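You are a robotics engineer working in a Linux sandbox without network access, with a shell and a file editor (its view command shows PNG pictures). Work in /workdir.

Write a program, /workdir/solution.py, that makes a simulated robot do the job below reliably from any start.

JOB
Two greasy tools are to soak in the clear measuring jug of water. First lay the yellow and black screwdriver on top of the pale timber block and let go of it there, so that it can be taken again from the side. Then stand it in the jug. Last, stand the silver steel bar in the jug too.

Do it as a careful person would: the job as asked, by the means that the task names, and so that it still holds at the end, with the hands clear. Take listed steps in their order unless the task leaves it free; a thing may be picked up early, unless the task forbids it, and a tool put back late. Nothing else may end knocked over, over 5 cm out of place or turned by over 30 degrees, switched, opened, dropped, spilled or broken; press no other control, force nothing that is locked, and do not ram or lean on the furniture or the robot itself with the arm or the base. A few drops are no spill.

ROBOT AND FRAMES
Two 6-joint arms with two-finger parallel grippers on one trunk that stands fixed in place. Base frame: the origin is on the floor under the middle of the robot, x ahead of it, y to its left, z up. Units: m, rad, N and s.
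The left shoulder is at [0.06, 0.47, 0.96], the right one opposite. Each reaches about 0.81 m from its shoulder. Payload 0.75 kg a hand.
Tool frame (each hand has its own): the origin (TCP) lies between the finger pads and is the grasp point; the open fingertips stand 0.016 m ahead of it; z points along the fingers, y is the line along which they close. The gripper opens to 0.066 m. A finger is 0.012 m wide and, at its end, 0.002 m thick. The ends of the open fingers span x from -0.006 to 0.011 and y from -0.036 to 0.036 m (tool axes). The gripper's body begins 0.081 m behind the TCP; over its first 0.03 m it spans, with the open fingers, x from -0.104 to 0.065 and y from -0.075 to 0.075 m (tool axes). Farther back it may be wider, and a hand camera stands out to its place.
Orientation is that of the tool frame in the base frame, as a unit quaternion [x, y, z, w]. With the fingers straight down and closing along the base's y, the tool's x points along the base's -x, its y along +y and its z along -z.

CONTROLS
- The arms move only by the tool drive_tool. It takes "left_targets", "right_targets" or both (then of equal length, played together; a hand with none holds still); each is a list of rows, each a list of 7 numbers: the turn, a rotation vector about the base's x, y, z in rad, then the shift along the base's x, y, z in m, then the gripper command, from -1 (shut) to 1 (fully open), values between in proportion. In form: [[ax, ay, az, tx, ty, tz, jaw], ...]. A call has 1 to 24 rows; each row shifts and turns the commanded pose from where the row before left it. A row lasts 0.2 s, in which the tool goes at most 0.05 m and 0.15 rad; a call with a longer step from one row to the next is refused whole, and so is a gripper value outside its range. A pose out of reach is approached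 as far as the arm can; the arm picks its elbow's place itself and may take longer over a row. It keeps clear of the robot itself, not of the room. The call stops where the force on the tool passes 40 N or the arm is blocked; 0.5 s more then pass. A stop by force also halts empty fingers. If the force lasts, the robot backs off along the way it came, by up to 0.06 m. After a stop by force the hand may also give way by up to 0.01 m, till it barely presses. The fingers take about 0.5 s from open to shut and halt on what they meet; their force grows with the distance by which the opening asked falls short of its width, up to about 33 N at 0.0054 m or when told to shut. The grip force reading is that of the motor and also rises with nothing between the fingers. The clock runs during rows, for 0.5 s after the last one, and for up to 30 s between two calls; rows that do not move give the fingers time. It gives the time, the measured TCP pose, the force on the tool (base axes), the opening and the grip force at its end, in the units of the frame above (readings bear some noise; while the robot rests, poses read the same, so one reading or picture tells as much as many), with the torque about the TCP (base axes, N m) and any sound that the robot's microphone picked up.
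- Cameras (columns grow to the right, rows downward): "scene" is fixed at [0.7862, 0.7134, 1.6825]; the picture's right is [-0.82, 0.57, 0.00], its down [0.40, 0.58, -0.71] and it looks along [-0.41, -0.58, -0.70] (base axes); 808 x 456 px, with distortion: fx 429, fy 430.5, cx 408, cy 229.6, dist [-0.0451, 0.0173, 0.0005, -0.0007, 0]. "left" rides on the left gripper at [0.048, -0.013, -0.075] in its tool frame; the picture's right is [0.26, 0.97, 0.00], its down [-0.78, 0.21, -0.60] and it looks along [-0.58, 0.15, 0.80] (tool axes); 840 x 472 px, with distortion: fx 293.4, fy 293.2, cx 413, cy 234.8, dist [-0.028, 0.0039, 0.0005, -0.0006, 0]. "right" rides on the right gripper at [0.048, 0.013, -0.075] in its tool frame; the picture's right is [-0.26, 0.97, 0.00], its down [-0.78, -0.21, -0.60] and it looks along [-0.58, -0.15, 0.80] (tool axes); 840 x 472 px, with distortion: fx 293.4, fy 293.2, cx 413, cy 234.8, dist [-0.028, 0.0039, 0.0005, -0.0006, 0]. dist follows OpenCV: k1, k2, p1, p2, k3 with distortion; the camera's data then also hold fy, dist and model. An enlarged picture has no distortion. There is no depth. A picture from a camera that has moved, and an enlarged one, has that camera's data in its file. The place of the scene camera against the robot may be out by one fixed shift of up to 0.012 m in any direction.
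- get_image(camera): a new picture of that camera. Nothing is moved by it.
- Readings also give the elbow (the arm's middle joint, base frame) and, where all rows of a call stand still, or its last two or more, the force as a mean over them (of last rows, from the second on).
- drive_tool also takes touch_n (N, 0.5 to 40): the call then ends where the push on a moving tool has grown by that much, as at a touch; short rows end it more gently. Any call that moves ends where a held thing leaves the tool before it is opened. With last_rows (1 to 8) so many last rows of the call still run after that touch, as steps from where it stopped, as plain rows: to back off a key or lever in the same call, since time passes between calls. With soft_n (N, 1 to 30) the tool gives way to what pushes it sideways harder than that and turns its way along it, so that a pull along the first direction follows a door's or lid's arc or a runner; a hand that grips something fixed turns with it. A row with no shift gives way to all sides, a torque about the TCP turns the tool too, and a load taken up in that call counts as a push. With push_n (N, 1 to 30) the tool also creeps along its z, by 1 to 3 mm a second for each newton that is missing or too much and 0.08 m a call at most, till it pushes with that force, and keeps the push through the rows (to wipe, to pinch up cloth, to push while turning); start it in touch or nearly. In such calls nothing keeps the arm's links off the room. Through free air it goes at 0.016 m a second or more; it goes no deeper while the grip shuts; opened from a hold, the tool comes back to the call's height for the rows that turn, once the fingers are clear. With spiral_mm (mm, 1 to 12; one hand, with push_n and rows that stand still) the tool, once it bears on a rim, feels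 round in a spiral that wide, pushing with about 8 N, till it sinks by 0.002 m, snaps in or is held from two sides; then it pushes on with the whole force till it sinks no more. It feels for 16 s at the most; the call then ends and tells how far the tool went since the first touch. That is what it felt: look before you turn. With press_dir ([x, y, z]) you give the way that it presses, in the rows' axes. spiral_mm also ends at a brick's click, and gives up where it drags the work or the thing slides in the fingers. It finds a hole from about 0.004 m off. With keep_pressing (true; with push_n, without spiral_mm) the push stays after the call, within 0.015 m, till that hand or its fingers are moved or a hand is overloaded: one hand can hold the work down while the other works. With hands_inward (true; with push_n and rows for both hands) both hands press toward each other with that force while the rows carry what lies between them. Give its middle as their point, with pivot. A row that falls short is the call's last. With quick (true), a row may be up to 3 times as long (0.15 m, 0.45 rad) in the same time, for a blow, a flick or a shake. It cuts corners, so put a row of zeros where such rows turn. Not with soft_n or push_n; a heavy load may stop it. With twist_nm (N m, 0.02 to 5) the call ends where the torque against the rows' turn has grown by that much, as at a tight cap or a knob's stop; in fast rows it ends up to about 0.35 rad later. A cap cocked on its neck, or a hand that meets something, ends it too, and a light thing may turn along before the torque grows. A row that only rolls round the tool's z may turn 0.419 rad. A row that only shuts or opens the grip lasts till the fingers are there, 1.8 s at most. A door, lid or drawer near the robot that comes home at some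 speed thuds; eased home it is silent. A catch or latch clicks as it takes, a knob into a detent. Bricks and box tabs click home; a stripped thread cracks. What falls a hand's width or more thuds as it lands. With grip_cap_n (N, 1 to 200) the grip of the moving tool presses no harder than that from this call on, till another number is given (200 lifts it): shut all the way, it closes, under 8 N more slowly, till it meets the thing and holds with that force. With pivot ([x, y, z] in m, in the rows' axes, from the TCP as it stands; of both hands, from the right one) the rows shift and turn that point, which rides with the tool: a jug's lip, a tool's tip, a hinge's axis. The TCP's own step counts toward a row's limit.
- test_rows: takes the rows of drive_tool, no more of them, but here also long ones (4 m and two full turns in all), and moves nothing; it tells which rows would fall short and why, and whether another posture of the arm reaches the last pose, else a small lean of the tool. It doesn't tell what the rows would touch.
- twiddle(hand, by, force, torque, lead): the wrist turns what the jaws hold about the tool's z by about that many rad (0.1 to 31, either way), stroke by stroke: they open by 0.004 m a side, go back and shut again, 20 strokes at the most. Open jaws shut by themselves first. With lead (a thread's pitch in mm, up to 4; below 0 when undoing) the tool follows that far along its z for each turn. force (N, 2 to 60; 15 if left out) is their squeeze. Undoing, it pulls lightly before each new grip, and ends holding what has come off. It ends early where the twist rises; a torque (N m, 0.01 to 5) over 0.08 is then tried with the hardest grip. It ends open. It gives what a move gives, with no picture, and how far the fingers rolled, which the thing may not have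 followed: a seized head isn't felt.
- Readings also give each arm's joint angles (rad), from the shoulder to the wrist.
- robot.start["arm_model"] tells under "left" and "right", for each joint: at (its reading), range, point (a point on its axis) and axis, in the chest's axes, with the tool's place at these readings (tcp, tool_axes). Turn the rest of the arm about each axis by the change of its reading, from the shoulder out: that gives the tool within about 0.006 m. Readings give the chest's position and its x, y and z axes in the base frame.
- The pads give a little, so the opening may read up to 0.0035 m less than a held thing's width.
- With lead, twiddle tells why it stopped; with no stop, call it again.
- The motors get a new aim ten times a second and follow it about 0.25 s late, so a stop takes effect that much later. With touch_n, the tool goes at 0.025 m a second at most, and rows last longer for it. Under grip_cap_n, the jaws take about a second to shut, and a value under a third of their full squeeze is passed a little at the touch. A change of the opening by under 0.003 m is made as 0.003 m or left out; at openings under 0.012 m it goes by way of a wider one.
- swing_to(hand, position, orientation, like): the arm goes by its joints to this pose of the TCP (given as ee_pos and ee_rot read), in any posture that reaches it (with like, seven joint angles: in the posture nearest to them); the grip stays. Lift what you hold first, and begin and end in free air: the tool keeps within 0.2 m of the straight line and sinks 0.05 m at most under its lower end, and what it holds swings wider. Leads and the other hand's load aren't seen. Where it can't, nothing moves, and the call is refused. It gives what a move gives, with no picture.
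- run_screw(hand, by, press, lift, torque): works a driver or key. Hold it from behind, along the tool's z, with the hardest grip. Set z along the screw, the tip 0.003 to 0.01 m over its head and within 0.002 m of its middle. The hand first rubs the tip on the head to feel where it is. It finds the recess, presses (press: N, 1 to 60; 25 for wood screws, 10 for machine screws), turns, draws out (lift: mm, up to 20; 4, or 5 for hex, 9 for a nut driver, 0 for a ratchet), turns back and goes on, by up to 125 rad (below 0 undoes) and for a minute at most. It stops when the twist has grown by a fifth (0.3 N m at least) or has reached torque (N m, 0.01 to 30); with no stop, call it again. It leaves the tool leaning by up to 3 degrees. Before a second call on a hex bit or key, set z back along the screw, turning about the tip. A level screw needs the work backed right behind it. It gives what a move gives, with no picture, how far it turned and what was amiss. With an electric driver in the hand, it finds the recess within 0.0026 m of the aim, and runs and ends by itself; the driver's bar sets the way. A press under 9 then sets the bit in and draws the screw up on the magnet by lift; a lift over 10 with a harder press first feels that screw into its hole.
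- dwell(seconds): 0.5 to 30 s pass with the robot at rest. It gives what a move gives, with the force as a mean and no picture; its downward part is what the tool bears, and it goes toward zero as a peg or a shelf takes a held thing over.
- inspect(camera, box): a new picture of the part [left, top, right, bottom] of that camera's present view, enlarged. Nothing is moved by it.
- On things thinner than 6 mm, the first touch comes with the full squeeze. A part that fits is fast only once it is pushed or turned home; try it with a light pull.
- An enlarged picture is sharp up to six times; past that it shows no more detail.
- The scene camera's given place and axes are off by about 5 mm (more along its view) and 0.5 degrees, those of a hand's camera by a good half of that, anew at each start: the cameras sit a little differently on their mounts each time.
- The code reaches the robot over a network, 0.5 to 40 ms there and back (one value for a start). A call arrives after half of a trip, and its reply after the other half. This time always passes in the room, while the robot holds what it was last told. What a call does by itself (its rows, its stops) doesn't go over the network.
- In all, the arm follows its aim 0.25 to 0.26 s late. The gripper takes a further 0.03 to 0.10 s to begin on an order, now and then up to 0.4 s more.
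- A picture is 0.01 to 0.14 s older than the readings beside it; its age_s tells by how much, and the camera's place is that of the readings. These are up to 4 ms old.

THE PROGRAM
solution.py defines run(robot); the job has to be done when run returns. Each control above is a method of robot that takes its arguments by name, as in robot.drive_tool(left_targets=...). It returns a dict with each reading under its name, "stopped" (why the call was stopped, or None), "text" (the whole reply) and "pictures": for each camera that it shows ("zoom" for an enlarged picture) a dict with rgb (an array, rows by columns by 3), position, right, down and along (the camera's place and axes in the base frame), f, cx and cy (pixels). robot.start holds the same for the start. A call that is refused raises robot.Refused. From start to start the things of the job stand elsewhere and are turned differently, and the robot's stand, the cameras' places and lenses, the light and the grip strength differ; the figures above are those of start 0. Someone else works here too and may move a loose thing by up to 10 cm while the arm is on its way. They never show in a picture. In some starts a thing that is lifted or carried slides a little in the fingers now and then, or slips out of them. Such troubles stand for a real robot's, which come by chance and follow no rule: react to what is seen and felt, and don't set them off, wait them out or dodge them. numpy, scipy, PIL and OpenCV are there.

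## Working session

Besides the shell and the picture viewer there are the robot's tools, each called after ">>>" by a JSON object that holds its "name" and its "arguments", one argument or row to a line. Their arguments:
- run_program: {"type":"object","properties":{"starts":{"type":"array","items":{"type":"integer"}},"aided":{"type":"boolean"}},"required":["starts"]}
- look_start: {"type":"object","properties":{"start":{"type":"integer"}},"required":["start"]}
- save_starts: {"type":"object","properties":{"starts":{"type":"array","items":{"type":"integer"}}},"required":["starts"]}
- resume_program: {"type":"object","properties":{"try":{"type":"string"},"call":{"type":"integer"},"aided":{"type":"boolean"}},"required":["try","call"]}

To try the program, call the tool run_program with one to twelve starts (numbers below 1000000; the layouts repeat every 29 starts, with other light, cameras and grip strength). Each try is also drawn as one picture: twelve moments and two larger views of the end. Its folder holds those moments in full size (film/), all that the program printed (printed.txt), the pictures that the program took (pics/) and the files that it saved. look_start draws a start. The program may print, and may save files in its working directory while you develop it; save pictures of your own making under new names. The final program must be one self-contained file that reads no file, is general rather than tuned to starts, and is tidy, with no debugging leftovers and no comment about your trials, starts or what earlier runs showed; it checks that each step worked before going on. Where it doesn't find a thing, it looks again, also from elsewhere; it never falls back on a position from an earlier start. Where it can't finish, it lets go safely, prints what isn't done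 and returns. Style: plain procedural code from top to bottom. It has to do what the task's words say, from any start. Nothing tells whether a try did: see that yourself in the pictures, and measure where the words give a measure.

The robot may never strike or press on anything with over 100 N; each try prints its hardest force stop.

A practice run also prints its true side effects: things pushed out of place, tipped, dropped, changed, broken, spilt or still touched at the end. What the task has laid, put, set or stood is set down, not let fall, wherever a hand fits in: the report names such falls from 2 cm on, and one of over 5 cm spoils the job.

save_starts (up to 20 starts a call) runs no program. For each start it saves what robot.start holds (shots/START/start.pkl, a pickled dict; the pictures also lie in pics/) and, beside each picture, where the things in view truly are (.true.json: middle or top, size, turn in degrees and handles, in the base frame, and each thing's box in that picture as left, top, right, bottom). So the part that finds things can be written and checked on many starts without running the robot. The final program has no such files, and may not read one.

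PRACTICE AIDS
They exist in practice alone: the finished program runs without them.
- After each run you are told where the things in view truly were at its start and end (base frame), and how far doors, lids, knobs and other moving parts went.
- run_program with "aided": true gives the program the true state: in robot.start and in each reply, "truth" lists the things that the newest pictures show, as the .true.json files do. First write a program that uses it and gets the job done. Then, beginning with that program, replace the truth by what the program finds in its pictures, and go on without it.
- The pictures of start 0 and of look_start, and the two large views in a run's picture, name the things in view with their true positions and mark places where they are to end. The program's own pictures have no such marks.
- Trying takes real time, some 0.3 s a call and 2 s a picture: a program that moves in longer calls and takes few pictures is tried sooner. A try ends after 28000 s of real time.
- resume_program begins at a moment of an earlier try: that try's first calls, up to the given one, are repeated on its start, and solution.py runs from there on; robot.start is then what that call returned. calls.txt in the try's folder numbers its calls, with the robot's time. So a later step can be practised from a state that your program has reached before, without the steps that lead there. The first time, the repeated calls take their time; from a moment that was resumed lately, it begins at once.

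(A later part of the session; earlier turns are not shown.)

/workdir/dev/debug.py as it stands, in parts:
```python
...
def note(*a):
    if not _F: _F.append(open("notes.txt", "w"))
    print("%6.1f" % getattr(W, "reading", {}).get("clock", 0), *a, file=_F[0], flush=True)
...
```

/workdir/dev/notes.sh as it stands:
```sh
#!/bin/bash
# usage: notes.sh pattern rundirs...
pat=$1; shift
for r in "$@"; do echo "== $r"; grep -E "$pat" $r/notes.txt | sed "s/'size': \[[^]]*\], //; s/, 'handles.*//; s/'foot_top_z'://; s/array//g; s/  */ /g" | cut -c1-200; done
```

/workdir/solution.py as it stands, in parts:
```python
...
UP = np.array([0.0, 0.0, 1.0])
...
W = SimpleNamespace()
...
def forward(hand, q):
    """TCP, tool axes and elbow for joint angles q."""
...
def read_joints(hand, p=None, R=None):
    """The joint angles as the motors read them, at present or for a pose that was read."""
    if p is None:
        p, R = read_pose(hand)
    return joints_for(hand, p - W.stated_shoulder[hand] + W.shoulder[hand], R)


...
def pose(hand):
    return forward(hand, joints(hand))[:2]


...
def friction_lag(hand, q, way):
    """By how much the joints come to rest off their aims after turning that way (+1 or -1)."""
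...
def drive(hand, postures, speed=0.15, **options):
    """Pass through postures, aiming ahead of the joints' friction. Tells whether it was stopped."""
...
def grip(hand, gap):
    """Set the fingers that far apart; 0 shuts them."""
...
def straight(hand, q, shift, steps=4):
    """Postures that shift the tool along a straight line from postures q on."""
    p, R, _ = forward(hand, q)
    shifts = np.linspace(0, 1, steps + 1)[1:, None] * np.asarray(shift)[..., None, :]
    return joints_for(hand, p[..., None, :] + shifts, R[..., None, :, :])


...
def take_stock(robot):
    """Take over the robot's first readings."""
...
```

>>> {"name": "run_program", "arguments": {
  "starts": [14,4,5,18,19,27],
  "aided": true
}}

```text
start 14: the program ran to its end; ended at 580 s after 240 calls; force stops 0; side effects: none; picture: runs/014_start14/film.png
truly, at the start (base frame, m): cross screwdriver middle [0.391, 0.403, 0.875], turned -65.0 degrees; small pale timber block middle [0.355, 0.101, 0.92], turned -176.0 degrees; measuring jug middle [0.583, -0.095, 0.932], turned 29.0 degrees; extension bar middle [0.327, -0.217, 0.869], turned -153.0 degrees; jog button middle [0.532, 0.186, 0.929], slid to -0.0 (shut 0.0, open 0.004); counter zero button middle [0.532, 0.144, 0.929], slid to -0.0 (shut 0.0, open 0.004); conveyor stop button middle [0.532, 0.228, 0.929], slid to -0.0 (shut 0.0, open 0.004); conveyor start button middle [0.532, 0.27, 0.929], slid to -0.0 (shut 0.0, open 0.004); line main switch middle [0.538, 0.092, 0.932], turned to 90.0 degrees (shut 0.0, open 90.0); speed dial middle [0.617, 0.16, 0.933], turned to 50.0 degrees (shut 0.0, open 100.0); conveyor emergency stop middle [0.63, 0.092, 0.951], slid to 0.0 (shut 0.0, open 0.008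)
truly, at the end (base frame, m): cross screwdriver middle [0.546, -0.093, 0.95], turned -8.0 degrees; small pale timber block middle [0.355, 0.101, 0.92], turned -176.0 degrees; measuring jug middle [0.57, -0.083, 0.932], turned 26.0 degrees; extension bar middle [0.324, 0.117, 0.989], turned -2.0 degrees; conveyor start button middle [0.532, 0.27, 0.929], slid to -0.0 (shut 0.0, open 0.004); syringe plunger middle [0.63, 0.572, 0.876], slid to -0.0 (shut 0.0, open 0.066)
truly, parts that move: jog button slides from 0 (shut) to 4 (open) mm: -0 at the start, -0 to -0 on the way, -0 at the end; counter zero button slides from 0 (shut) to 4 (open) mm: -0 at the start, -0 to -0 on the way, -0 at the end; conveyor stop button slides from 0 (shut) to 4 (open) mm: -0 at the start, -0 to -0 on the way, -0 at the end; conveyor start button slides from 0 (shut) to 4 (open) mm: -0 at the start, -0 to -0 on the way, -0 at the end; line main switch turns from 0 (shut) to 90 (open) degrees: 90 at the start, 90 to 90 on the way, 90 at the end; speed dial turns from 0 (shut) to 100 (open) degrees: 50 at the start, 50 to 50 on the way, 50 at the end; conveyor emergency stop slides from 0 (shut) to 8 (open) mm: 0 at the start, 0 to 0 on the way, 0 at the end; syringe plunger slides from 0 (shut) to 66 (open) mm: -0 at the start, -0 to -0 on the way, -0 at the end
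trouble: the bar slipped out of the fingers
trouble: the bar is no longer where it was
block or jug moved
trouble: the right arm does not get where it should
trouble: the right arm does not get where it should
trouble: the right arm does not get where it should
trouble: the right arm does not get where it should
trouble: the right arm does not get where it should
trouble: the right arm does not get where it should
Not done: standing the bar in the jug (the right arm does not get where it should).
trouble: the right arm does not get where it should
trouble: the right arm does not get where it should
trouble: the right arm does not get where it should
trouble: the right arm does not get where it should
trouble: the right arm does not get where it should
trouble: the right arm does not get where it should
trouble: the right arm does not get where it should
trouble: the right arm does not get where it should

start 4: the program ran to its end; ended at 438 s after 193 calls; force stops 0; side effects: none; picture: runs/014_start4/film.png
truly, at the start (base frame, m): cross screwdriver middle [0.494, 0.426, 0.875], turned -125.0 degrees; small pale timber block middle [0.313, 0.047, 0.92], turned 100.0 degrees; measuring jug middle [0.538, -0.048, 0.932], turned 58.0 degrees; extension bar middle [0.482, -0.189, 0.869], turned -179.0 degrees; counter zero button middle [0.582, 0.194, 0.929], slid to -0.0 (shut 0.0, open 0.004); jog button middle [0.582, 0.236, 0.929], slid to -0.0 (shut 0.0, open 0.004); line main switch middle [0.588, 0.142, 0.932], turned to 90.0 degrees (shut 0.0, open 90.0); conveyor stop button middle [0.582, 0.278, 0.929], slid to -0.0 (shut 0.0, open 0.004); conveyor start button middle [0.582, 0.32, 0.929], slid to -0.0 (shut 0.0, open 0.004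); speed dial middle [0.667, 0.21, 0.933], turned to 50.0 degrees (shut 0.0, open 100.0)
truly, at the end (base frame, m): cross screwdriver middle [0.539, -0.073, 0.95], turned 108.0 degrees; small pale timber block middle [0.313, 0.047, 0.92], turned 100.0 degrees; measuring jug middle [0.545, -0.05, 0.932], turned 61.0 degrees; extension bar middle [0.545, -0.034, 0.938], turned 101.0 degrees; conveyor start button middle [0.582, 0.32, 0.929], slid to -0.0 (shut 0.0, open 0.004); conveyor stop button middle [0.582, 0.278, 0.929], slid to -0.0 (shut 0.0, open 0.004)
truly, parts that move: counter zero button slides from 0 (shut) to 4 (open) mm: -0 at the start, -0 to -0 on the way, -0 at the end; jog button slides from 0 (shut) to 4 (open) mm: -0 at the start, -0 to -0 on the way, -0 at the end; line main switch turns from 0 (shut) to 90 (open) degrees: 90 at the start, 90 to 90 on the way, 90 at the end; conveyor stop button slides from 0 (shut) to 4 (open) mm: -0 at the start, -0 to -0 on the way, -0 at the end; conveyor start button slides from 0 (shut) to 4 (open) mm: -0 at the start, -0 to -0 on the way, -0 at the end; speed dial turns from 0 (shut) to 100 (open) degrees: 50 at the start, 50 to 50 on the way, 50 at the end; conveyor emergency stop slides from 0 (shut) to 8 (open) mm: 0 at the start, 0 to 0 on the way, 0 at the end; loading table right drawer slides from 0 (shut) to 340 (open) mm: 0 at the start, 0 to 0 on the way, 0 at the end
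trouble: the screwdriver slipped out of the fingers
block or jug moved

start 5: the program ran to its end; ended at 366 s after 163 calls; force stops 0; side effects: none; picture: runs/014_start5/film.png
truly, at the start (base frame, m): cross screwdriver middle [0.42, 0.439, 0.875], turned -24.0 degrees; small pale timber block middle [0.301, 0.043, 0.92], turned -90.0 degrees; measuring jug middle [0.492, -0.018, 0.932], turned 15.0 degrees; extension bar middle [0.276, -0.277, 0.869], turned 164.0 degrees; counter zero button middle [0.532, 0.144, 0.929], slid to -0.0 (shut 0.0, open 0.004); jog button middle [0.532, 0.186, 0.929], slid to -0.0 (shut 0.0, open 0.004); line main switch middle [0.538, 0.092, 0.932], turned to 90.0 degrees (shut 0.0, open 90.0); conveyor stop button middle [0.532, 0.228, 0.929], slid to -0.0 (shut 0.0, open 0.004); conveyor start button middle [0.532, 0.27, 0.929], slid to -0.0 (shut 0.0, open 0.004); speed dial middle [0.617, 0.16, 0.933], turned to 50.0 degrees (shut 0.0, open 100.0); conveyor emergency stop middle [0.63, 0.092, 0.951], slid to 0.0 (shut 0.0, open 0.008)
truly, at the end (base frame, m): cross screwdriver middle [0.468, -0.027, 0.95], turned 12.0 degrees; small pale timber block middle [0.301, 0.043, 0.92], turned -90.0 degrees; measuring jug middle [0.492, -0.018, 0.932], turned 15.0 degrees; extension bar middle [0.486, -0.021, 0.926], turned 126.0 degrees; conveyor start button middle [0.532, 0.27, 0.929], slid to -0.0 (shut 0.0, open 0.004); syringe plunger middle [0.63, 0.572, 0.876], slid to -0.0 (shut 0.0, open 0.066); conveyor stop button middle [0.532, 0.228, 0.929], slid to -0.0 (shut 0.0, open 0.004); syringe plunger middle [0.633, 0.603, 0.876], slid to -0.0 (shut 0.0, open 0.066)
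truly, parts that move: counter zero button slides from 0 (shut) to 4 (open) mm: -0 at the start, -0 to -0 on the way, -0 at the end; jog button slides from 0 (shut) to 4 (open) mm: -0 at the start, -0 to -0 on the way, -0 at the end; line main switch turns from 0 (shut) to 90 (open) degrees: 90 at the start, 90 to 90 on the way, 90 at the end; conveyor stop button slides from 0 (shut) to 4 (open) mm: -0 at the start, -0 to -0 on the way, -0 at the end; conveyor start button slides from 0 (shut) to 4 (open) mm: -0 at the start, -0 to -0 on the way, -0 at the end; speed dial turns from 0 (shut) to 100 (open) degrees: 50 at the start, 50 to 50 on the way, 50 at the end; conveyor emergency stop slides from 0 (shut) to 8 (open) mm: 0 at the start, 0 to 0 on the way, 0 at the end; syringe plunger slides from 0 (shut) to 66 (open) mm: -0 at the start, -0 to -0 on the way, -0 at the end
trouble: the screwdriver is no longer where it was

start 18: the program ran to its end; ended at 364 s after 164 calls; force stops 0; side effects: none; picture: runs/014_start18/film.png
truly, at the start (base frame, m): cross screwdriver middle [0.484, 0.278, 0.875], turned 155.0 degrees; small pale timber block middle [0.439, 0.005, 0.92], turned 2.0 degrees; measuring jug middle [0.688, -0.129, 0.932], turned 125.0 degrees; extension bar middle [0.477, -0.288, 0.869], turned 14.0 degrees
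truly, at the end (base frame, m): cross screwdriver middle [0.686, -0.152, 0.95], turned 96.0 degrees; small pale timber block middle [0.439, 0.005, 0.92], turned 2.0 degrees; measuring jug middle [0.688, -0.129, 0.932], turned 125.0 degrees; extension bar middle [0.69, -0.127, 0.928], turned 2.0 degrees
truly, parts that move: conveyor start button slides from 0 (shut) to 4 (open) mm: -0 at the start, -0 to -0 on the way, -0 at the end; conveyor stop button slides from 0 (shut) to 4 (open) mm: -0 at the start, -0 to -0 on the way, -0 at the end; jog button slides from 0 (shut) to 4 (open) mm: -0 at the start, -0 to -0 on the way, -0 at the end; counter zero button slides from 0 (shut) to 4 (open) mm: -0 at the start, -0 to -0 on the way, -0 at the end; line main switch turns from 0 (shut) to 90 (open) degrees: 90 at the start, 90 to 90 on the way, 90 at the end; speed dial turns from 0 (shut) to 100 (open) degrees: 50 at the start, 50 to 50 on the way, 50 at the end; conveyor emergency stop slides from 0 (shut) to 8 (open) mm: 0 at the start, 0 to 0 on the way, 0 at the end; loading table right drawer slides from 0 (shut) to 340 (open) mm: 0 at the start, 0 to 0 on the way, 0 at the end
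trouble: the screwdriver is no longer where it was

start 19: the program ran to its end; ended at 450 s after 202 calls; force stops 0; side effects: none; picture: runs/014_start19/film.png
truly, at the start (base frame, m): cross screwdriver middle [0.46, 0.407, 0.875], turned 98.0 degrees; small pale timber block middle [0.321, 0.047, 0.92], turned -95.0 degrees; measuring jug middle [0.619, -0.084, 0.932], turned -11.0 degrees; extension bar middle [0.388, -0.181, 0.869], turned -164.0 degrees; counter zero button middle [0.532, 0.194, 0.929], slid to -0.0 (shut 0.0, open 0.004); line main switch middle [0.538, 0.142, 0.932], turned to 90.0 degrees (shut 0.0, open 90.0); jog button middle [0.532, 0.236, 0.929], slid to -0.0 (shut 0.0, open 0.004); conveyor stop button middle [0.532, 0.278, 0.929], slid to -0.0 (shut 0.0, open 0.004); conveyor start button middle [0.532, 0.32, 0.929], slid to -0.0 (shut 0.0, open 0.004); conveyor emergency stop middle [0.63, 0.142, 0.951], slid to 0.0 (shut 0.0, open 0.008); speed dial middle [0.617, 0.21, 0.933], turned to 50.0 degrees (shut 0.0, open 100.0)
truly, at the end (base frame, m): cross screwdriver middle [0.606, -0.091, 0.951], turned 97.0 degrees; small pale timber block middle [0.321, 0.047, 0.92], turned -95.0 degrees; measuring jug middle [0.619, -0.084, 0.932], turned -11.0 degrees; extension bar middle [0.611, -0.058, 0.931], turned 4.0 degrees; conveyor start button middle [0.532, 0.32, 0.929], slid to -0.0 (shut 0.0, open 0.004); conveyor stop button middle [0.532, 0.278, 0.929], slid to -0.0 (shut 0.0, open 0.004); jog button middle [0.532, 0.236, 0.929], slid to -0.0 (shut 0.0, open 0.004)
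truly, parts that move: counter zero button slides from 0 (shut) to 4 (open) mm: -0 at the start, -0 to -0 on the way, -0 at the end; line main switch turns from 0 (shut) to 90 (open) degrees: 90 at the start, 90 to 90 on the way, 90 at the end; jog button slides from 0 (shut) to 4 (open) mm: -0 at the start, -0 to -0 on the way, -0 at the end; conveyor stop button slides from 0 (shut) to 4 (open) mm: -0 at the start, -0 to -0 on the way, -0 at the end; conveyor start button slides from 0 (shut) to 4 (open) mm: -0 at the start, -0 to -0 on the way, -0 at the end; conveyor emergency stop slides from 0 (shut) to 8 (open) mm: 0 at the start, 0 to 0 on the way, 0 at the end; speed dial turns from 0 (shut) to 100 (open) degrees: 50 at the start, 50 to 50 on the way, 50 at the end; loading table right drawer slides from 0 (shut) to 340 (open) mm: 0 at the start, 0 to 0 on the way, 0 at the end
trouble: the bar has to be gripped anew

start 27: the program ran to its end; ended at 469 s after 209 calls; force stops 1, the hardest at 40 N; side effects: none; picture: runs/014_start27/film.png
truly, at the start (base frame, m): cross screwdriver middle [0.454, 0.338, 0.875], turned -60.0 degrees; small pale timber block middle [0.405, -0.036, 0.92], turned 100.0 degrees; measuring jug middle [0.691, -0.133, 0.932], turned -144.0 degrees; extension bar middle [0.394, -0.319, 0.869], turned -110.0 degrees
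truly, at the end (base frame, m): cross screwdriver middle [0.693, -0.134, 0.954], turned 121.0 degrees; small pale timber block middle [0.405, -0.036, 0.92], turned 100.0 degrees; measuring jug middle [0.691, -0.133, 0.932], turned -144.0 degrees; extension bar middle [0.684, -0.113, 0.93], turned 46.0 degrees
truly, parts that move: conveyor start button slides from 0 (shut) to 4 (open) mm: -0 at the start, -0 to -0 on the way, -0 at the end; conveyor stop button slides from 0 (shut) to 4 (open) mm: -0 at the start, -0 to -0 on the way, -0 at the end; jog button slides from 0 (shut) to 4 (open) mm: -0 at the start, -0 to -0 on the way, -0 at the end; counter zero button slides from 0 (shut) to 4 (open) mm: -0 at the start, -0 to -0 on the way, -0 at the end; line main switch turns from 0 (shut) to 90 (open) degrees: 90 at the start, 90 to 90 on the way, 90 at the end; speed dial turns from 0 (shut) to 100 (open) degrees: 50 at the start, 50 to 50 on the way, 50 at the end; conveyor emergency stop slides from 0 (shut) to 8 (open) mm: 0 at the start, 0 to 0 on the way, 0 at the end; loading table right drawer slides from 0 (shut) to 340 (open) mm: 0 at the start, 0 to 0 on the way, 0 at the end
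trouble: the screwdriver slipped out of the fingers
trouble: the bar has to be gripped anew
```

```bash
cd /workdir; dev/notes.sh '.' runs/014_start14 | awk '$1>170' | grep -v ' view ' | cut -c1-185 | head -90
```

```text
== runs/014_start14
 172.1 travel right miss 2.0 [ 1.494 0.568 0.997 -0.761 1.36 -1.795]
 173.2 pregrasp screwdriver #30 score 0.86 [0.356 0.097 0.995] [ 0.974 0.228 -0. ] ERR [-2.7 -1.9 0. ] yaw -1 {'tilt': 22, [0.974, 1.016]
 174.9 pregrasp screwdriver #31 score 0.81 [0.355 0.097 0.995] [ 0.971 0.239 -0. ] ERR [-3.7 -1.3 0. ] yaw -0 {'tilt': 22, [0.974, 1.016]
 176.7 settle [0.8 0.7 1.1] dq [-2. 2. -7. 2. 1. -6.] aim [ 4. 13. -1. 12. 13. -8.] way [-1. 1. -1. -1. -1. 1.] trim [ 3. 0. -11. 5. 7. -1. -0. 6. -8. -0. -1. -3.]
 176.7 at grasp [0.843 0.743 1.086] [-3.7, -20.7, -1.8]
 177.8 gripped 0.0328 [0.049 0. 0.054] [ 0.704 -0. 0.711] [-2.4, -10.7, 0.8]
 184.6 travel left miss 1.1 [ 0.097 -0.597 1.734 -0.773 1.728 1.111]
 184.6 hold -2 0 screwdriver #34 score 1.13 [0.352 0.099 1.023] [ 0.972 0.228 -0.05 ] ERR [-3.8 1. -4.5] yaw 1 {'tilt': 24, [1.005, 1.052]
 191.4 travel left miss 1.7 [ 0.25 -0.514 1.738 -0. 1.646 0. ]
 191.4 set_down screwdriver cost 1.7 (([ 0.561, -0.08 , 0.96 ]), ([ 0.177, -0.297, -0.938]))
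 198.7 travel right miss 3.1 [ 0.698 0.183 1.19 -0.084 0.756 -0.149]
 202.5 travel left miss 2.6 [-0.461 -0.174 1.493 -0.835 1.019 -0.133]
 202.5 hold -3 0 screwdriver #37 score 1.07 [ 0.537 -0.104 1.128] [ 0.332 0.033 -0.943] ERR [-0.3 3.7 6.4] yaw 3 {'tilt': 105, [1.018, 1.226]
 209.1 travel left miss 1.6 [ 0.25 -0.514 1.738 -0. 1.646 0. ]
 209.1 jug [ 0.571 -0.101] [0.73]
 209.1 places [0.36 0.1 0.057] [0.357 0.103 0.073] 0.6242299477259318 [ 0.571 -0.101 0.5 ] [ 0.572 -0.1 0.52 ]
 209.1 settle [-0.8 -0.4 -1.5] dq [ 2. -2. 6. -8. 0. 1.] aim [ 5. 38. 5. -0. 8. -3.] way [-1. -1. 1. -1. -1. 1.] trim [ 2. 4. -4. -2. 4. -2. -0. 2. -1. 3. 1. -2.]
 214.6 settle [-1.6 -0.1 8.2] dq [ 2. -15. 3. -3. -3. -1.] aim [ 6. -6. 12. -6. -3. 1.] way [-1. 1. -1. 1. 1. -1.] trim [ 3. 4. -1. -2. 4. -2. -0. -9. -1. 1. -1. -2.]
 215.7 settle [-0.1 0.4 8.3] dq [ 1. -10. -4. -4. -2. 1.] aim [ 7. -12. 6. -8. -4. 2.] way [-1. 1. -1. 1. 1. -1.] trim [ 4. 4. -4. -2. 4. -2. -0. -15. -1. -1. -2. -2.]
 216.8 settle [0.6 0.1 8.6] dq [-1. -9. -6. 3. -3. -2.] aim [ 5. -18. -6. -4. -6. -1.] way [-1. 1. 1. 1. 1. -1.] trim [ 4. 4. -4. -2. 4. -3. -0. -22. -5. 1. -4. -2.]
 217.9 settle [0.5 0.6 8.4] dq [ 1. -9. -5. -2. -5. 2.] aim [ 7. -24. -9. 2. -10. -4.] way [-1. 1. 1. -1. 1. 1.] trim [ 4. 4. -4. -4. 4. -3. -0. -28. -9. 1. -8. -1.]
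 219.0 at release [0.362 1.213 8.106] [-6.2, -3.7, 13.4]
 219.0 before release screwdriver #40 score 0.00 [ 0.561 -0.08 0.96 ] [ 0.177 -0.297 -0.938] ERR [-10. 16.3 -5.3] yaw -2 {'tilt': 90, [0.861, 1.068]
 229.6 travel right miss 2.6 [-0.25 -0.514 1.738 0. 1.646 -0. ]
 235.5 travel right miss 2.4 [ 0.639 0.253 1.066 -0.007 1.212 2.456]
 235.5 standing screwdriver #42 score 0.59 [ 0.544 -0.094 0.957] [ 0.35 -0.23 -0.908] ERR [-4.3 -3.1 6.6] yaw -25 {'tilt': 115, [0.85, 1.05]
 240.9 travel right miss 3.0 [-0.25 -0.514 1.738 0. 1.646 -0. ]
 240.9 sighting bar #43 score 0.91 [ 0.328 -0.215 0.868] [-0.899 -0.437 -0. ] ERR [-1.1 0.1 -1. ] yaw -1 {'tilt': 0, [0.86, 0.879]}
 245.2 travel right miss 1.8 [ 0.541 -0.082 1.747 0.253 1.402 1.489]
 245.2 close bar #44 score 1.16 [ 0.331 -0.214 0.868] [-0.893 -0.451 -0. ] ERR [ 1.6 0.8 -1. ] yaw -0 {'tilt': 0, [0.86, 0.879]}
 245.2 take right bar cost 4.2 (([-0.044, 0. , 0.043]), ([ 0.848, 0. , -0.53 ]))
 251.4 travel right miss 2.2 [ 1.071 -0.425 2.531 -0.536 0.63 0.976]
 252.5 pregrasp bar #45 score 0.71 [ 0.336 -0.213 0.868] [-0.897 -0.442 -0. ] ERR [ 6.6 2.8 -1. ] yaw -1 {'tilt': 0, [0.86, 0.879]}
 254.2 pregrasp bar #46 score 0.59 [ 0.33 -0.215 0.868] [-0.881 -0.474 -0. ] ERR [ 0.7 -0.1 -1. ] yaw 1 {'tilt': 0, [0.86, 0.879]}
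 256.1 settle [1.9 2.6 1.5] dq [ -5. 2. -5. -1. -11. -3.] aim [ 10. 3. 6. -12. 7. 14.] way [-1. 1. -1. -1. -1. 1.] trim [ 9. 4. -4. -17. 4. 14. 9. 4. -7. 0. -0. 18.]
 257.1 settle [-1.7 -0.8 -1.1] dq [ 6. -0. 4. -8. 4. 19.] aim [ 14. 24. -2. -20. 3. 34.] way [ 1. -1. 1. -1. 1. 1.] trim [ 9. 4. -4. -23. 4. 14. 14. 4. -4. 0. 3. 30.]
 258.0 settle [-1. 1. 0.3] dq [ 6. 0. -3. 6. 6. -5.] aim [17. 24. 5. 0. 16. 12.] way [-1. -1. -1. 1. -1. -1.] trim [ 14. 4. -6. -23. 8. 10. 14. 4. -4. 4. 3. 30.]
 258.0 at grasp [-1.031 0.956 0.327] [-0.5, 1.2, -7.9]
 259.1 gripped 0.01 [-0.043 -0. 0.044] [ 0.848 0. -0.53 ] [0.2, 0.0, -0.7]
 261.2 STOP right stopped in row 7 (right hand): the held thing left the tool; the commanded pose is now the [ 0.279 -0.244 0.914] [-0.2, -1.8, -2.6]
 261.2 TROUBLE the bar slipped out of the fingers
 267.8 travel right miss 3.3 [-0.25 -0.514 1.738 0. 1.646 -0. ]
 267.8 sighting bar #47 score 0.87 [ 0.33 -0.218 0.868] [-0.9 -0.435 -0. ] ERR [-0.6 0.9 -1. ] yaw -2 {'tilt': 11, [0.858, 0.88]}
 273.7 travel right miss 4.6 [ 0.531 -0.085 1.751 0.254 1.402 1.488]
 273.7 close bar #48 score 1.18 [ 0.333 -0.218 0.868] [-0.894 -0.448 -0. ] ERR [ 2.8 1.8 -1. ] yaw -1 {'tilt': 11, [0.858, 0.88]}
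 273.7 take right bar cost 4.2 (([-0.044, -0. , 0.043]), ([ 0.848, 0. , -0.53 ]))
 279.8 travel right miss 3.2 [ 1.056 -0.43 2.535 -0.529 0.626 0.96 ]
 280.9 pregrasp bar #49 score 0.68 [ 0.338 -0.216 0.868] [-0.899 -0.438 -0. ] ERR [ 7.3 3.2 -1. ] yaw -2 {'tilt': 11, [0.858, 0.88]}
 282.9 pregrasp bar #50 score 0.00 [ 0.33 -0.219 0.868] [-0.882 -0.471 -0. ] ERR [ 29.5 -61.1 -1. ] yaw -30 {'tilt': 11, [0.858, 0.88]}
 282.9 TROUBLE the bar is no longer where it was
 289.5 travel right miss 7.1 [-0.25 -0.514 1.738 0. 1.646 -0. ]
 289.5 sighting bar #51 score 0.95 [ 0.299 -0.157 0.868] [-0.528 -0.849 -0. ] ERR [-1.6 1.6 -1. ] yaw 0 {'tilt': 11, [0.858, 0.88]}
 295.3 travel right miss 5.6 [ 0.717 -0.019 1.676 0.252 1.407 1.158]
 295.3 close bar #52 score 1.17 [ 0.301 -0.157 0.868] [-0.546 -0.838 -0. ] ERR [ 0.4 1.6 -1. ] yaw -1 {'tilt': 11, [0.858, 0.88]}
 295.3 take right bar cost 0.2 (([ 0.01 , -0. , 0.011]), ([ 1., -0., 0.]))
 300.4 travel right miss 4.3 [ 0.922 0.209 1.694 -0. 1.238 -0.071]
 301.5 pregrasp bar #53 score 0.79 [ 0.301 -0.158 0.868] [-0.532 -0.846 -0. ] ERR [ 0.9 0.6 -1. ] yaw -0 {'tilt': 11, [0.858, 0.88]}
 303.2 pregrasp bar #54 score 0.78 [ 0.3 -0.157 0.868] [-0.555 -0.832 -0. ] ERR [-0.3 1. -1. ] yaw -2 {'tilt': 11, [0.858, 0.88]}
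 304.9 settle [0.4 0.5 1.6] dq [-1. -0. -6. 2. 7. -6.] aim [ -5. -4. -12. 11. 9. -13.] way [ 1. 1. 1. -1. -1. 1.] trim [ 1. -0. -2. 5. 1. -6. -3. -7. -11. -2. 0. -8.]
 304.9 at grasp [0.438 0.499 1.576] [2.2, 2.5, 6.0]
 306.0 gripped 0.0103 [0.011 0. 0.013] [ 1. 0. -0.001] [2.0, 3.1, 8.8]
 312.9 travel left miss 2.2 [-1.558 0.071 1.298 0.395 1.303 -0.718]
 312.9 hold 0 0 bar #57 score 0.98 [ 0.301 -0.156 0.906] [-0.544 -0.839 -0.004] ERR [-1. 0.3 -3.8] yaw -1 {'tilt': 10, [0.898, 0.921]}
 322.6 travel left miss 2.6 [ 0.25 -0.514 1.738 -0. 1.646 0. ]
 322.6 set_down bar cost 5.7 (([0.329, 0.079, 0.988]), ([ 0.997, 0.073, -0. ]))
 329.6 travel right miss 3.9 [ 1.043 0.708 0.527 0.242 1.541 -2.135]
 333.6 travel left miss 3.4 [ 0.019 -0.466 1.536 -0.932 1.683 -2.107]
 333.6 hold -2 0 bar #60 score 1.21 [0.329 0.075 1.053] [ 0.995 0.093 -0.044] ERR [-2.4 0. 0.2] yaw 0 {'tilt': 14, [1.04, 1.066]}
 341.9 travel left miss 3.5 [ 0.25 -0.514 1.738 -0. 1.646 0. ]
 341.9 jug [ 0.559 -0.089] [0.68]
 341.9 places [0.36 0.1 0.053] [0.357 0.103 0.073] 0.6270182132720947 [ 0.559 -0.089 0.46 ] [ 0.572 -0.1 0.52 ]
 341.9 set_down bar cost 5.7 (([0.329, 0.079, 0.988]), ([ 0.997, 0.073, -0. ]))
 343.6 travel right miss 9.6 [ 1.043 0.708 0.527 0.242 1.541 -2.135]
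 347.4 travel left miss 3.1 [-0.01 -0.492 1.5 -0.926 1.702 -1.821]
 347.4 hold -2 0 bar #65 score 0.93 [0.328 0.074 1.066] [ 0.993 0.11 -0.031] ERR [-2.7 -0.2 -2.3] yaw 0 {'tilt': 14, [1.056, 1.08]}
 355.6 travel left miss 4.1 [ 0.25 -0.514 1.738 -0. 1.646 0. ]
 355.6 jug [ 0.559 -0.089] [0.68]
 355.6 places [0.36 0.103 0.052] [0.357 0.103 0.073] 0.6274022261301676 [ 0.559 -0.089 0.46 ] [ 0.559 -0.089 0.46 ]
 355.6 settle [-1. 2.2 8.9] dq [ -1. 122. -268. 15. 153. 15.] aim [ -3. 166. -268. 21. 160. 21.] way [ 1. -1. 1. -1. -1. -1.] trim [ 0. 30. -9. 10. 30. 12. -1. 9. -30. 2. 9. -1.]
 357.1 settle [-0.6 3.4 0.5] dq [ -1. 129. -253. 16. 147. 19.] aim [ -4. 203. -282. 32. 183. 34.] way [ 1. -1. 1. -1. -1. -1.] trim [ 0. 30. -9. 21. 30. 25. -1. 9. -30. 2. 9. -1.]
 357.8 settle [-0. -2.9 62.9] dq [ -8. 186. -568. 9. 403. 76.] aim [ -11. 260. -597. 5. 439. 105.] way [ 1. -1. 1. 1. -1. -1.] trim [ 0. 30. -9. 21. 30. 30. -7. 9. -30. 8. 9. -1.]
 358.8 settle [ 0.6 -2.3 53.9] dq [ -8. 203. -575. 7. 410. 76.] aim [ -17. 277. -604. 35. 446. 109.] way [ 1. -1. 1. -1. -1. -1.] trim [ 0. 30. -9. 26. 30. 30. -12. 9. -30. 8. 9. -1.]
 359.5 settle [-0.4 -3.6 55.3] dq [ -8. 163. -500. 7. 374. 68.] aim [ -22. 237. -529. 40. 410. 101.] way [ 1. -1. 1. -1. -1. -1.] trim [ 0. 30. -9. 30. 30. 30. -18. 9. -30. 8. 9. -1.]
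 360.4 settle [-2.2 -8.3 80.1] dq [ -8. 163. -585. 4. 424. 77.] aim [ -28. 237. -614. 40. 460. 110.] way [ 1. -1. 1. -1. -1. -1.] trim [ 0. 30. -9. 30. 30. 30. -23. 9. -30. 8. 9. -1.]
 361.1 at release [-2.383 -9.399 82.271] [-2.6, -3.8, -0.6]
 361.1 before release bar #68 score 0.00 [0.329 0.079 0.988] [ 0.997 0.073 -0. ] ERR [ -0.3 8.9 -89. ] yaw -2 {'tilt': 14, [1.066, 1.089]}
 366.8 travel right miss 544.1 [-0.25 -0.514 1.738 0. 1.646 -0. ]
 373.7 travel right miss 275.0 [-0.25 -0.514 1.738 0. 1.646 -0. ]
 378.8 travel right miss 277.1 [-0.25 -0.514 1.738 0. 1.646 -0. ]
```

View /workdir/runs/014_start14/film.png

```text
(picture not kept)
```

```bash
cd /workdir && cat > dev/exp_aim.py <<'EOF'


def run(robot):
    take_stock(robot)
    h="right"
    def sync():
        p,R,_=forward(h,W.aim[h]); c=W.reading["clock"]
        W.reading=robot.swing_to(hand=h,position=list(map(float,p)),orientation=list(map(float,Rotation.from_matrix(R).as_quat())),like=list(map(float,np.insert(W.aim[h],2,0))))
        note("  sync %.1fs"%(W.reading["clock"]-c),(1000*(read_joints(h)-W.aim[h])).round(), W.reading["text"][:100].replace("\n"," "))
    def go(qs,tag,speed=.15):
        W.trim[h]*=0
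        drive(h,qs,speed)
        W.trim[h]*=0
        note(tag,"resid",(1000*(read_joints(h)-W.aim[h]-friction_lag(h,qs[-1],W.way[h]))).round(),"way",W.way[h],"miss",(1000*(pose(h)[0]-forward(h,qs[-1])[0])).round(1),"true-model",(1000*(np.delete(W.reading[h+"_joint angles"],2)-read_joints(h))).round())
    A=np.array([.3,-.2,1.4,.3,1.2,.5]); B=np.array([.5,0.,1.6,.5,1.0,.8]); 
    def probe_(tag):
        go([A],tag+" A0"); go([B],tag+" B"); go([A],tag+" A")
    probe_("first"); sync(); sync(); probe_("synced")
    rng=np.random.default_rng(1)
    for k in range(3):
        for j in range(4):
            go([np.array([.3,-.4,1.5,0,1.2,0])+rng.uniform(-1,1,6)*[.4,.3,.4,1.5,.7,2.5]],"  rnd")
        probe_("after")
    sync(); probe_("synced")
    grip(h,0.03); grip(h,0.066); probe_("gripped")
    W.reading=robot.dwell(seconds=1); probe_("dwelled")
    sync()
    for q3 in (1.0,.8,.65,.55,.45):
        C=np.array([.4,.75-q3/2,q3,0,1.2,0])
        go([C],"far %.2f"%q3); go(list(straight(h,C,-.03*UP)),"  down",.05); go([C],"  up",.05); sync()
    probe_("end")
EOF
cat src/[1-9]_*.py dev/debug.py dev/exp_aim.py > solution.py
```

```text
(no output)
```

>>> {"name": "run_program", "arguments": {
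  "starts": [14],
  "aided": true
}}

```text
start 14: the program ran to its end; ended at 137 s after 67 calls; force stops 0; side effects: none; picture: runs/015_start14/film.png
truly, at the start (base frame, m): cross screwdriver middle [0.391, 0.403, 0.875], turned -65.0 degrees; small pale timber block middle [0.355, 0.101, 0.92], turned -176.0 degrees; measuring jug middle [0.583, -0.095, 0.932], turned 29.0 degrees; extension bar middle [0.327, -0.217, 0.869], turned -153.0 degrees; jog button middle [0.532, 0.186, 0.929], slid to -0.0 (shut 0.0, open 0.004); counter zero button middle [0.532, 0.144, 0.929], slid to -0.0 (shut 0.0, open 0.004); conveyor stop button middle [0.532, 0.228, 0.929], slid to -0.0 (shut 0.0, open 0.004); conveyor start button middle [0.532, 0.27, 0.929], slid to -0.0 (shut 0.0, open 0.004); line main switch middle [0.538, 0.092, 0.932], turned to 90.0 degrees (shut 0.0, open 90.0); speed dial middle [0.617, 0.16, 0.933], turned to 50.0 degrees (shut 0.0, open 100.0); conveyor emergency stop middle [0.63, 0.092, 0.951], slid to 0.0 (shut 0.0, open 0.008)
truly, at the end (base frame, m): cross screwdriver middle [0.391, 0.403, 0.875], turned -65.0 degrees; small pale timber block middle [0.355, 0.101, 0.92], turned -176.0 degrees; measuring jug middle [0.583, -0.095, 0.932], turned 29.0 degrees; extension bar middle [0.327, -0.217, 0.869], turned -153.0 degrees; jog button middle [0.532, 0.186, 0.929], slid to -0.0 (shut 0.0, open 0.004); counter zero button middle [0.532, 0.144, 0.929], slid to -0.0 (shut 0.0, open 0.004); conveyor stop button middle [0.532, 0.228, 0.929], slid to -0.0 (shut 0.0, open 0.004); conveyor start button middle [0.532, 0.27, 0.929], slid to -0.0 (shut 0.0, open 0.004); line main switch middle [0.538, 0.092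, 0.932], turned to 90.0 degrees (shut 0.0, open 90.0); speed dial middle [0.617, 0.16, 0.933], turned to 50.0 degrees (shut 0.0, open 100.0); conveyor emergency stop middle [0.63, 0.092, 0.951], slid to 0.0 (shut 0.0, open 0.008)
truly, parts that move: jog button slides from 0 (shut) to 4 (open) mm: -0 at the start, -0 to -0 on the way, -0 at the end; counter zero button slides from 0 (shut) to 4 (open) mm: -0 at the start, -0 to -0 on the way, -0 at the end; conveyor stop button slides from 0 (shut) to 4 (open) mm: -0 at the start, -0 to -0 on the way, -0 at the end; conveyor start button slides from 0 (shut) to 4 (open) mm: -0 at the start, -0 to -0 on the way, -0 at the end; line main switch turns from 0 (shut) to 90 (open) degrees: 90 at the start, 90 to 90 on the way, 90 at the end; speed dial turns from 0 (shut) to 100 (open) degrees: 50 at the start, 50 to 50 on the way, 50 at the end; conveyor emergency stop slides from 0 (shut) to 8 (open) mm: 0 at the start, 0 to 0 on the way, 0 at the end; spray bottle trigger turns from 0 (shut) to 20 (open) degrees: -0 at the start, -0 to -0 on the way, -0 at the end
```

```bash
cd /workdir && sed 's/  */ /g' runs/015_start14/notes.txt
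```

```text
 3.0 first A0 resid [ 16. -4. 7. -13. -20. 19.] way [ 1. 1. -1. 1. -1. 1.] miss [-0.2 3.7 0.9] true-model [-2. 0. -2. 1. 2. -2.]
 5.0 first B resid [ 12. -2. -10. -24. -4. 26.] way [ 1. 1. 1. 1. -1. 1.] miss [-0.1 2.1 3.7] true-model [-1. 0. 0. 2. 1. -2.]
 6.9 first A resid [ 13. -3. -3. -25. -7. 13.] way [-1. -1. -1. -1. 1. -1.] miss [-0.2 0.7 2.1] true-model [-2. 2. -2. 3. 4. -2.]
 7.6 sync 0.7s [ 3. 25. 6. -5. 1. 1.] clock: 7.6 left_ee_pos: [0.302, 0.1864, 1.1913] left_ee_rot: [0.0, 1.0, 0.004, -0.004] left_ft_force
 8.3 sync 0.7s [ 1. 24. 7. -1. 0. -3.] clock: 8.3 left_ee_pos: [0.302, 0.1864, 1.1912] left_ee_rot: [0.0, 1.0, 0.004, -0.004] left_ft_force
 9.2 synced A0 resid [-4. -2. -1. 7. 4. -3.] way [-1. 1. 1. 1. 1. 1.] miss [-0.8 -0.8 0.9] true-model [-1. 1. -1. 0. 0. -1.]
 11.3 synced B resid [-6. -8. 8. 2. 3. -3.] way [ 1. 1. 1. 1. -1. 1.] miss [-1.2 -3.1 0.7] true-model [-0. -1. -2. 1. 1. -1.]
 13.2 synced A resid [ 9. 4. 0. -12. -4. 7.] way [-1. -1. -1. -1. 1. -1.] miss [ 0.9 1.8 -1.9] true-model [ 0. 1. -2. -0. 1. -1.]
 15.7 rnd resid [ -5. -10. 13. 1. 8. 2.] way [-1. 1. -1. 1. -1. -1.] miss [-2.5 -1.9 -1.5] true-model [-1. 2. -2. -0. 2. -1.]
 20.6 rnd resid [ -9. -2. 2. 8. -10. -1.] way [ 1. -1. 1. -1. 1. 1.] miss [ 0.9 -1.3 -0.5] true-model [-0. 1. -1. 1. 0. -2.]
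 23.6 rnd resid [ 3. 8. -14. 3. 13. 2.] way [-1. 1. -1. 1. -1. -1.] miss [1. 1.4 0.6] true-model [ 2. 1. -2. -3. 1. 2.]
 28.7 rnd resid [-1. -0. 3. -5. -7. 4.] way [-1. -1. 1. -1. 1. 1.] miss [ 0.8 -0.5 0.1] true-model [-1. -0. -1. 2. -1. -3.]
 32.4 after A0 resid [ 0. -9. 16. -1. -7. 2.] way [ 1. 1. -1. 1. 1. -1.] miss [-1.8 -0.9 -1.9] true-model [-2. 1. -2. 1. 3. 1.]
 34.3 after B resid [-3. -5. 6. 4. -5. -7.] way [ 1. 1. 1. 1. -1. 1.] miss [-0.2 -1. 0.7] true-model [-0. 2. -2. -0. 3. -1.]
 36.2 after A resid [ 2. 5. -6. -6. 7. 3.] way [-1. -1. -1. -1. 1. -1.] miss [ 0.6 0. -1. ] true-model [ 0. 1. -3. -1. 1. -2.]
 39.7 rnd resid [-1. 1. -1. 2. -2. -2.] way [ 1. -1. 1. -1. -1. 1.] miss [0.3 0.3 0.1] true-model [-2. 0. -1. 4. -0. -3.]
 42.6 rnd resid [ 4. 8. -1. -0. -7. -5.] way [-1. -1. 1. 1. 1. -1.] miss [ 2.9 1.5 -0.4] true-model [-0. 2. -0. 1. -0. -1.]
 47.1 rnd resid [-2. -5. 2. 5. -5. -1.] way [-1. 1. -1. -1. 1. -1.] miss [-0.6 -0. 0.1] true-model [ 0. 1. -4. 1. 3. -3.]
 50.6 rnd resid [ 3. -3. -7. -5. 8. 7.] way [ 1. -1. 1. 1. -1. -1.] miss [-1.5 -0.4 2.8] true-model [-3. 2. -2. 4. 4. -7.]
 52.5 after A0 resid [-6. -0. -4. 7. 4. 2.] way [-1. 1. -1. 1. -1. -1.] miss [ 0. -1.1 1.6] true-model [-1. 1. -1. -0. 0. -1.]
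 54.6 after B resid [ -4. 2. -13. 1. 11. 4.] way [ 1. 1. 1. 1. -1. 1.] miss [ 1. -0.5 3.2] true-model [-0. 1. -0. 2. 1. -3.]
 56.8 after A resid [ -2. 8. -12. -8. 8. 2.] way [-1. -1. -1. -1. 1. -1.] miss [ 2.1 -1.5 0.3] true-model [-0. 0. -0. -1. 0. -1.]
 60.7 rnd resid [-3. 1. -3. 5. -0. -1.] way [-1. -1. 1. 1. -1. 1.] miss [ 0.8 -1. 1.4] true-model [-1. 1. -2. 0. 2. -3.]
 67.1 rnd resid [-6. -1. -2. 1. 2. -3.] way [ 1. -1. 1. 1. 1. -1.] miss [ 0.5 -0.9 0.6] true-model [ 0. 1. -2. -1. 1. 0.]
 70.6 rnd resid [-10. 2. -4. -3. 7. -0.] way [ 1. -1. -1. -1. -1. -1.] miss [ 1.1 -2.2 -0.2] true-model [ 1. 0. -1. -3. -0. -2.]
 74.9 rnd resid [-6. 5. -3. 6. 8. -4.] way [-1. 1. 1. 1. -1. 1.] miss [ 1.5 -1.3 -0.4] true-model [ 0. 0. -1. -2. 1. -0.]
 77.4 after A0 resid [-5. 3. -5. -4. -1. 4.] way [ 1. 1. -1. -1. 1. 1.] miss [ 2.1 -2.1 0.9] true-model [-0. 2. -4. 1. 4. -3.]
 79.5 after B resid [-5. 1. 1. 4. 1. -6.] way [ 1. 1. 1. 1. -1. 1.] miss [ 1.1 -1.6 -0.7] true-model [-1. 1. -2. 0. 4. -2.]
 81.6 after A resid [-12. 0. 1. 2. 5. -11.] way [-1. -1. -1. -1. 1. -1.] miss [ 1.1 -4.2 -1. ] true-model [-0. 1. -1. -0. 1. 0.]
 82.3 sync 0.7s [-4. 27. 12. -0. 3. -3.] clock: 82.3 left_ee_pos: [0.3019, 0.1867, 1.1915] left_ee_rot: [0.0, 1.0, 0.004, -0.004] left_ft_for
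 83.2 synced A0 resid [ 0. 1. -4. -5. 4. 4.] way [ 1. -1. -1. 1. -1. 1.] miss [ 0.1 -0.8 0.5] true-model [-0. 0. 0. 0. 2. -1.]
 85.3 synced B resid [-5. -1. -3. 5. 5. -8.] way [ 1. 1. 1. 1. -1. 1.] miss [ 0.4 -1.1 1.4] true-model [ 1. 1. -2. -2. 2. 2.]
 87.3 synced A resid [-1. 7. -8. -4. 8. -2.] way [-1. -1. -1. -1. 1. -1.] miss [ 1.4 -0.4 -1. ] true-model [-1. 1. -1. -1. 2. -1.]
 90.5 gripped A0 resid [-0. 0. 1. -4. -3. -1.] way [-1. -1. 1. 1. -1. -1.] miss [ 0.8 -0.6 0. ] true-model [-2. 1. -3. 2. 2. -2.]
 92.6 gripped B resid [-7. -3. -3. 4. 4. -7.] way [ 1. 1. 1. 1. -1. 1.] miss [ 0.9 -2.1 2.8] true-model [-1. 1. -2. 2. 3. -2.]
 94.7 gripped A resid [ 2. 2. -4. -9. 3. 0.] way [-1. -1. -1. -1. 1. -1.] miss [ 0.5 -0.8 -0.1] true-model [-2. 3. -3. 0. 5. -1.]
 97.1 dwelled A0 resid [-0. 1. -6. 1. 5. 4.] way [ 1. -1. 1. 1. -1. 1.] miss [-0.3 0.1 1.4] true-model [-2. 2. -3. 1. 3. -3.]
 99.2 dwelled B resid [ 1. -7. 8. 1. -7. -3.] way [ 1. 1. 1. 1. -1. 1.] miss [-1.1 -0.3 0.9] true-model [-0. 0. -2. 0. 2. -1.]
 101.3 dwelled A resid [-3. -7. 8. -5. 2. -3.] way [-1. -1. -1. -1. 1. -1.] miss [-1.5 -2.7 -0.6] true-model [ 0. -1. -1. 2. -1. -3.]
 102.0 sync 0.7s [-2. 18. 14. -2. -2. -2.] clock: 102.0 left_ee_pos: [0.3019, 0.1867, 1.1916] left_ee_rot: [0.0, 1.0, 0.004, -0.004] left_ft_fo
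 103.9 far 1.00 resid [-3. -4. 8. -2. 6. -0.] way [ 1. 1. -1. -1. 1. -1.] miss [-1.3 -2.7 -1.9] true-model [-1. 2. -1. -0. 0. -3.]
 105.4 down resid [ -4. 8. -11. 11. 12. -7.] way [ 1. -1. 1. 1. -1. -1.] miss [ 0.7 0.3 -1.6] true-model [-0. 1. -2. -2. 2. 0.]
 106.9 up resid [ -3. 6. -13. -1. 11. -1.] way [ 1. 1. -1. -1. 1. 1.] miss [ 1. -1.4 0.9] true-model [ 1. 1. -1. -2. 2. 1.]
 107.6 sync 0.7s [-3. 11. -2. 1. 10. 0.] clock: 107.6 left_ee_pos: [0.3019, 0.1867, 1.1916] left_ee_rot: [0.0, 1.0, 0.004, -0.003] left_ft_fo
 108.8 far 0.80 resid [ 1. 4. -6. 7. 1. -1.] way [ 1. 1. -1. 1. -1. -1.] miss [0.1 1.9 0.4] true-model [ 0. 2. -3. -2. 3. -1.]
 110.8 down resid [ 1. 2. -0. -6. 1. -4.] way [ 1. -1. 1. -1. -1. -1.] miss [ 0.2 -0.1 -1.1] true-model [-0. 3. -7. 1. 7. -1.]
 112.5 up resid [ 2. 1. -2. 1. 4. -1.] way [ 1. 1. -1. 1. 1. 1.] miss [-0.8 1.3 -0.7] true-model [-1. -0. 1. 1. -0. -1.]
 113.2 sync 0.7s [ 0. 10. 3. -5. 7. -4.] clock: 113.2 left_ee_pos: [0.3016, 0.1872, 1.1926] left_ee_rot: [-0.001, 1.0, 0.004, -0.003] left_ft
 114.3 far 0.65 resid [-0. 0. 5. 6. -4. 5.] way [-1. 1. -1. 1. -1. 1.] miss [ 0.2 1. -1.6] true-model [-2. 3. -6. 3. 5. -3.]
 116.6 down resid [ -1. 12. -23. -3. 20. -4.] way [-1. -1. 1. -1. -1. -1.] miss [ 1.3 -0.7 -0.3] true-model [-1. 2. -1. 1. 0. -1.]
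 118.3 up resid [-2. -2. 2. 7. -0. -1.] way [-1. 1. -1. 1. 1. 1.] miss [-0.5 -0.1 0.5] true-model [-0. 1. -3. -2. 1. -1.]
 119.0 sync 0.7s [ 0. 4. 13. 1. -1. -4.] clock: 119.0 left_ee_pos: [0.3015, 0.187, 1.1927] left_ee_rot: [0.0, 1.0, 0.004, -0.003] left_ft_for
 119.9 far 0.55 resid [ 1. 2. -3. -4. 3. 4.] way [ 1. 1. -1. -1. 1. 1.] miss [-0. -0. -0.4] true-model [-1. 3. -8. 2. 5. -4.]
 122.2 down resid [ 1. 7. -6. 5. 2. -1.] way [ 1. -1. 1. 1. -1. -1.] miss [ 0.9 1.9 -2. ] true-model [-1. 4. -5. 2. 4. -2.]
 124.1 up resid [ 2. 18. -34. -2. 20. -4.] way [ 1. 1. -1. -1. 1. -1.] miss [ 1. 1.3 -0.2] true-model [-1. 3. -5. -0. 2. -1.]
 124.8 sync 0.7s [ -0. 23. -19. 4. 17. -1.] clock: 124.8 left_ee_pos: [0.3015, 0.1869, 1.1927] left_ee_rot: [0.0, 1.0, 0.004, -0.003] left_ft_fo
 125.7 far 0.45 resid [-1. 4. -8. 6. 2. -5.] way [-1. 1. -1. 1. -1. 1.] miss [0.2 0.8 0.4] true-model [ 1. 3. -6. -1. 4. -0.]
 128.2 down resid [-3. 5. -2. -1. 3. 0.] way [-1. -1. 1. -1. -1. 1.] miss [ 1.5 -1.2 -2.9] true-model [ 1. 2. -6. -1. 3. 2.]
 130.3 up resid [ -1. 10. -21. -5. 15. 3.] way [ 1. 1. -1. -1. 1. 1.] miss [ 0.5 -1.5 0.1] true-model [-1. 4. -8. -0. 5. -1.]
 131.0 sync 0.7s [-1. 14. -5. -0. 12. 1.] clock: 131.0 left_ee_pos: [0.3016, 0.1868, 1.1927] left_ee_rot: [0.0, 1.0, 0.004, -0.003] left_ft_fo
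 133.3 end A0 resid [ 4. 10. -7. -5. -5. 0.] way [-1. -1. 1. 1. -1. 1.] miss [ 3.2 1.7 -0.9] true-model [-2. 2. -0. 2. 1. -1.]
 135.3 end B resid [ -3. 7. -13. 1. 9. 1.] way [ 1. 1. 1. 1. -1. 1.] miss [1.8 0.2 1.5] true-model [-0. 0. -0. 0. 0. -0.]
 137.4 end A resid [ 7. -0. -9. -15. 7. 8.] way [-1. -1. -1. -1. 1. -1.] miss [-1.1 0.2 2.1] true-model [-0. 1. -3. -1. 3. 0.]
```

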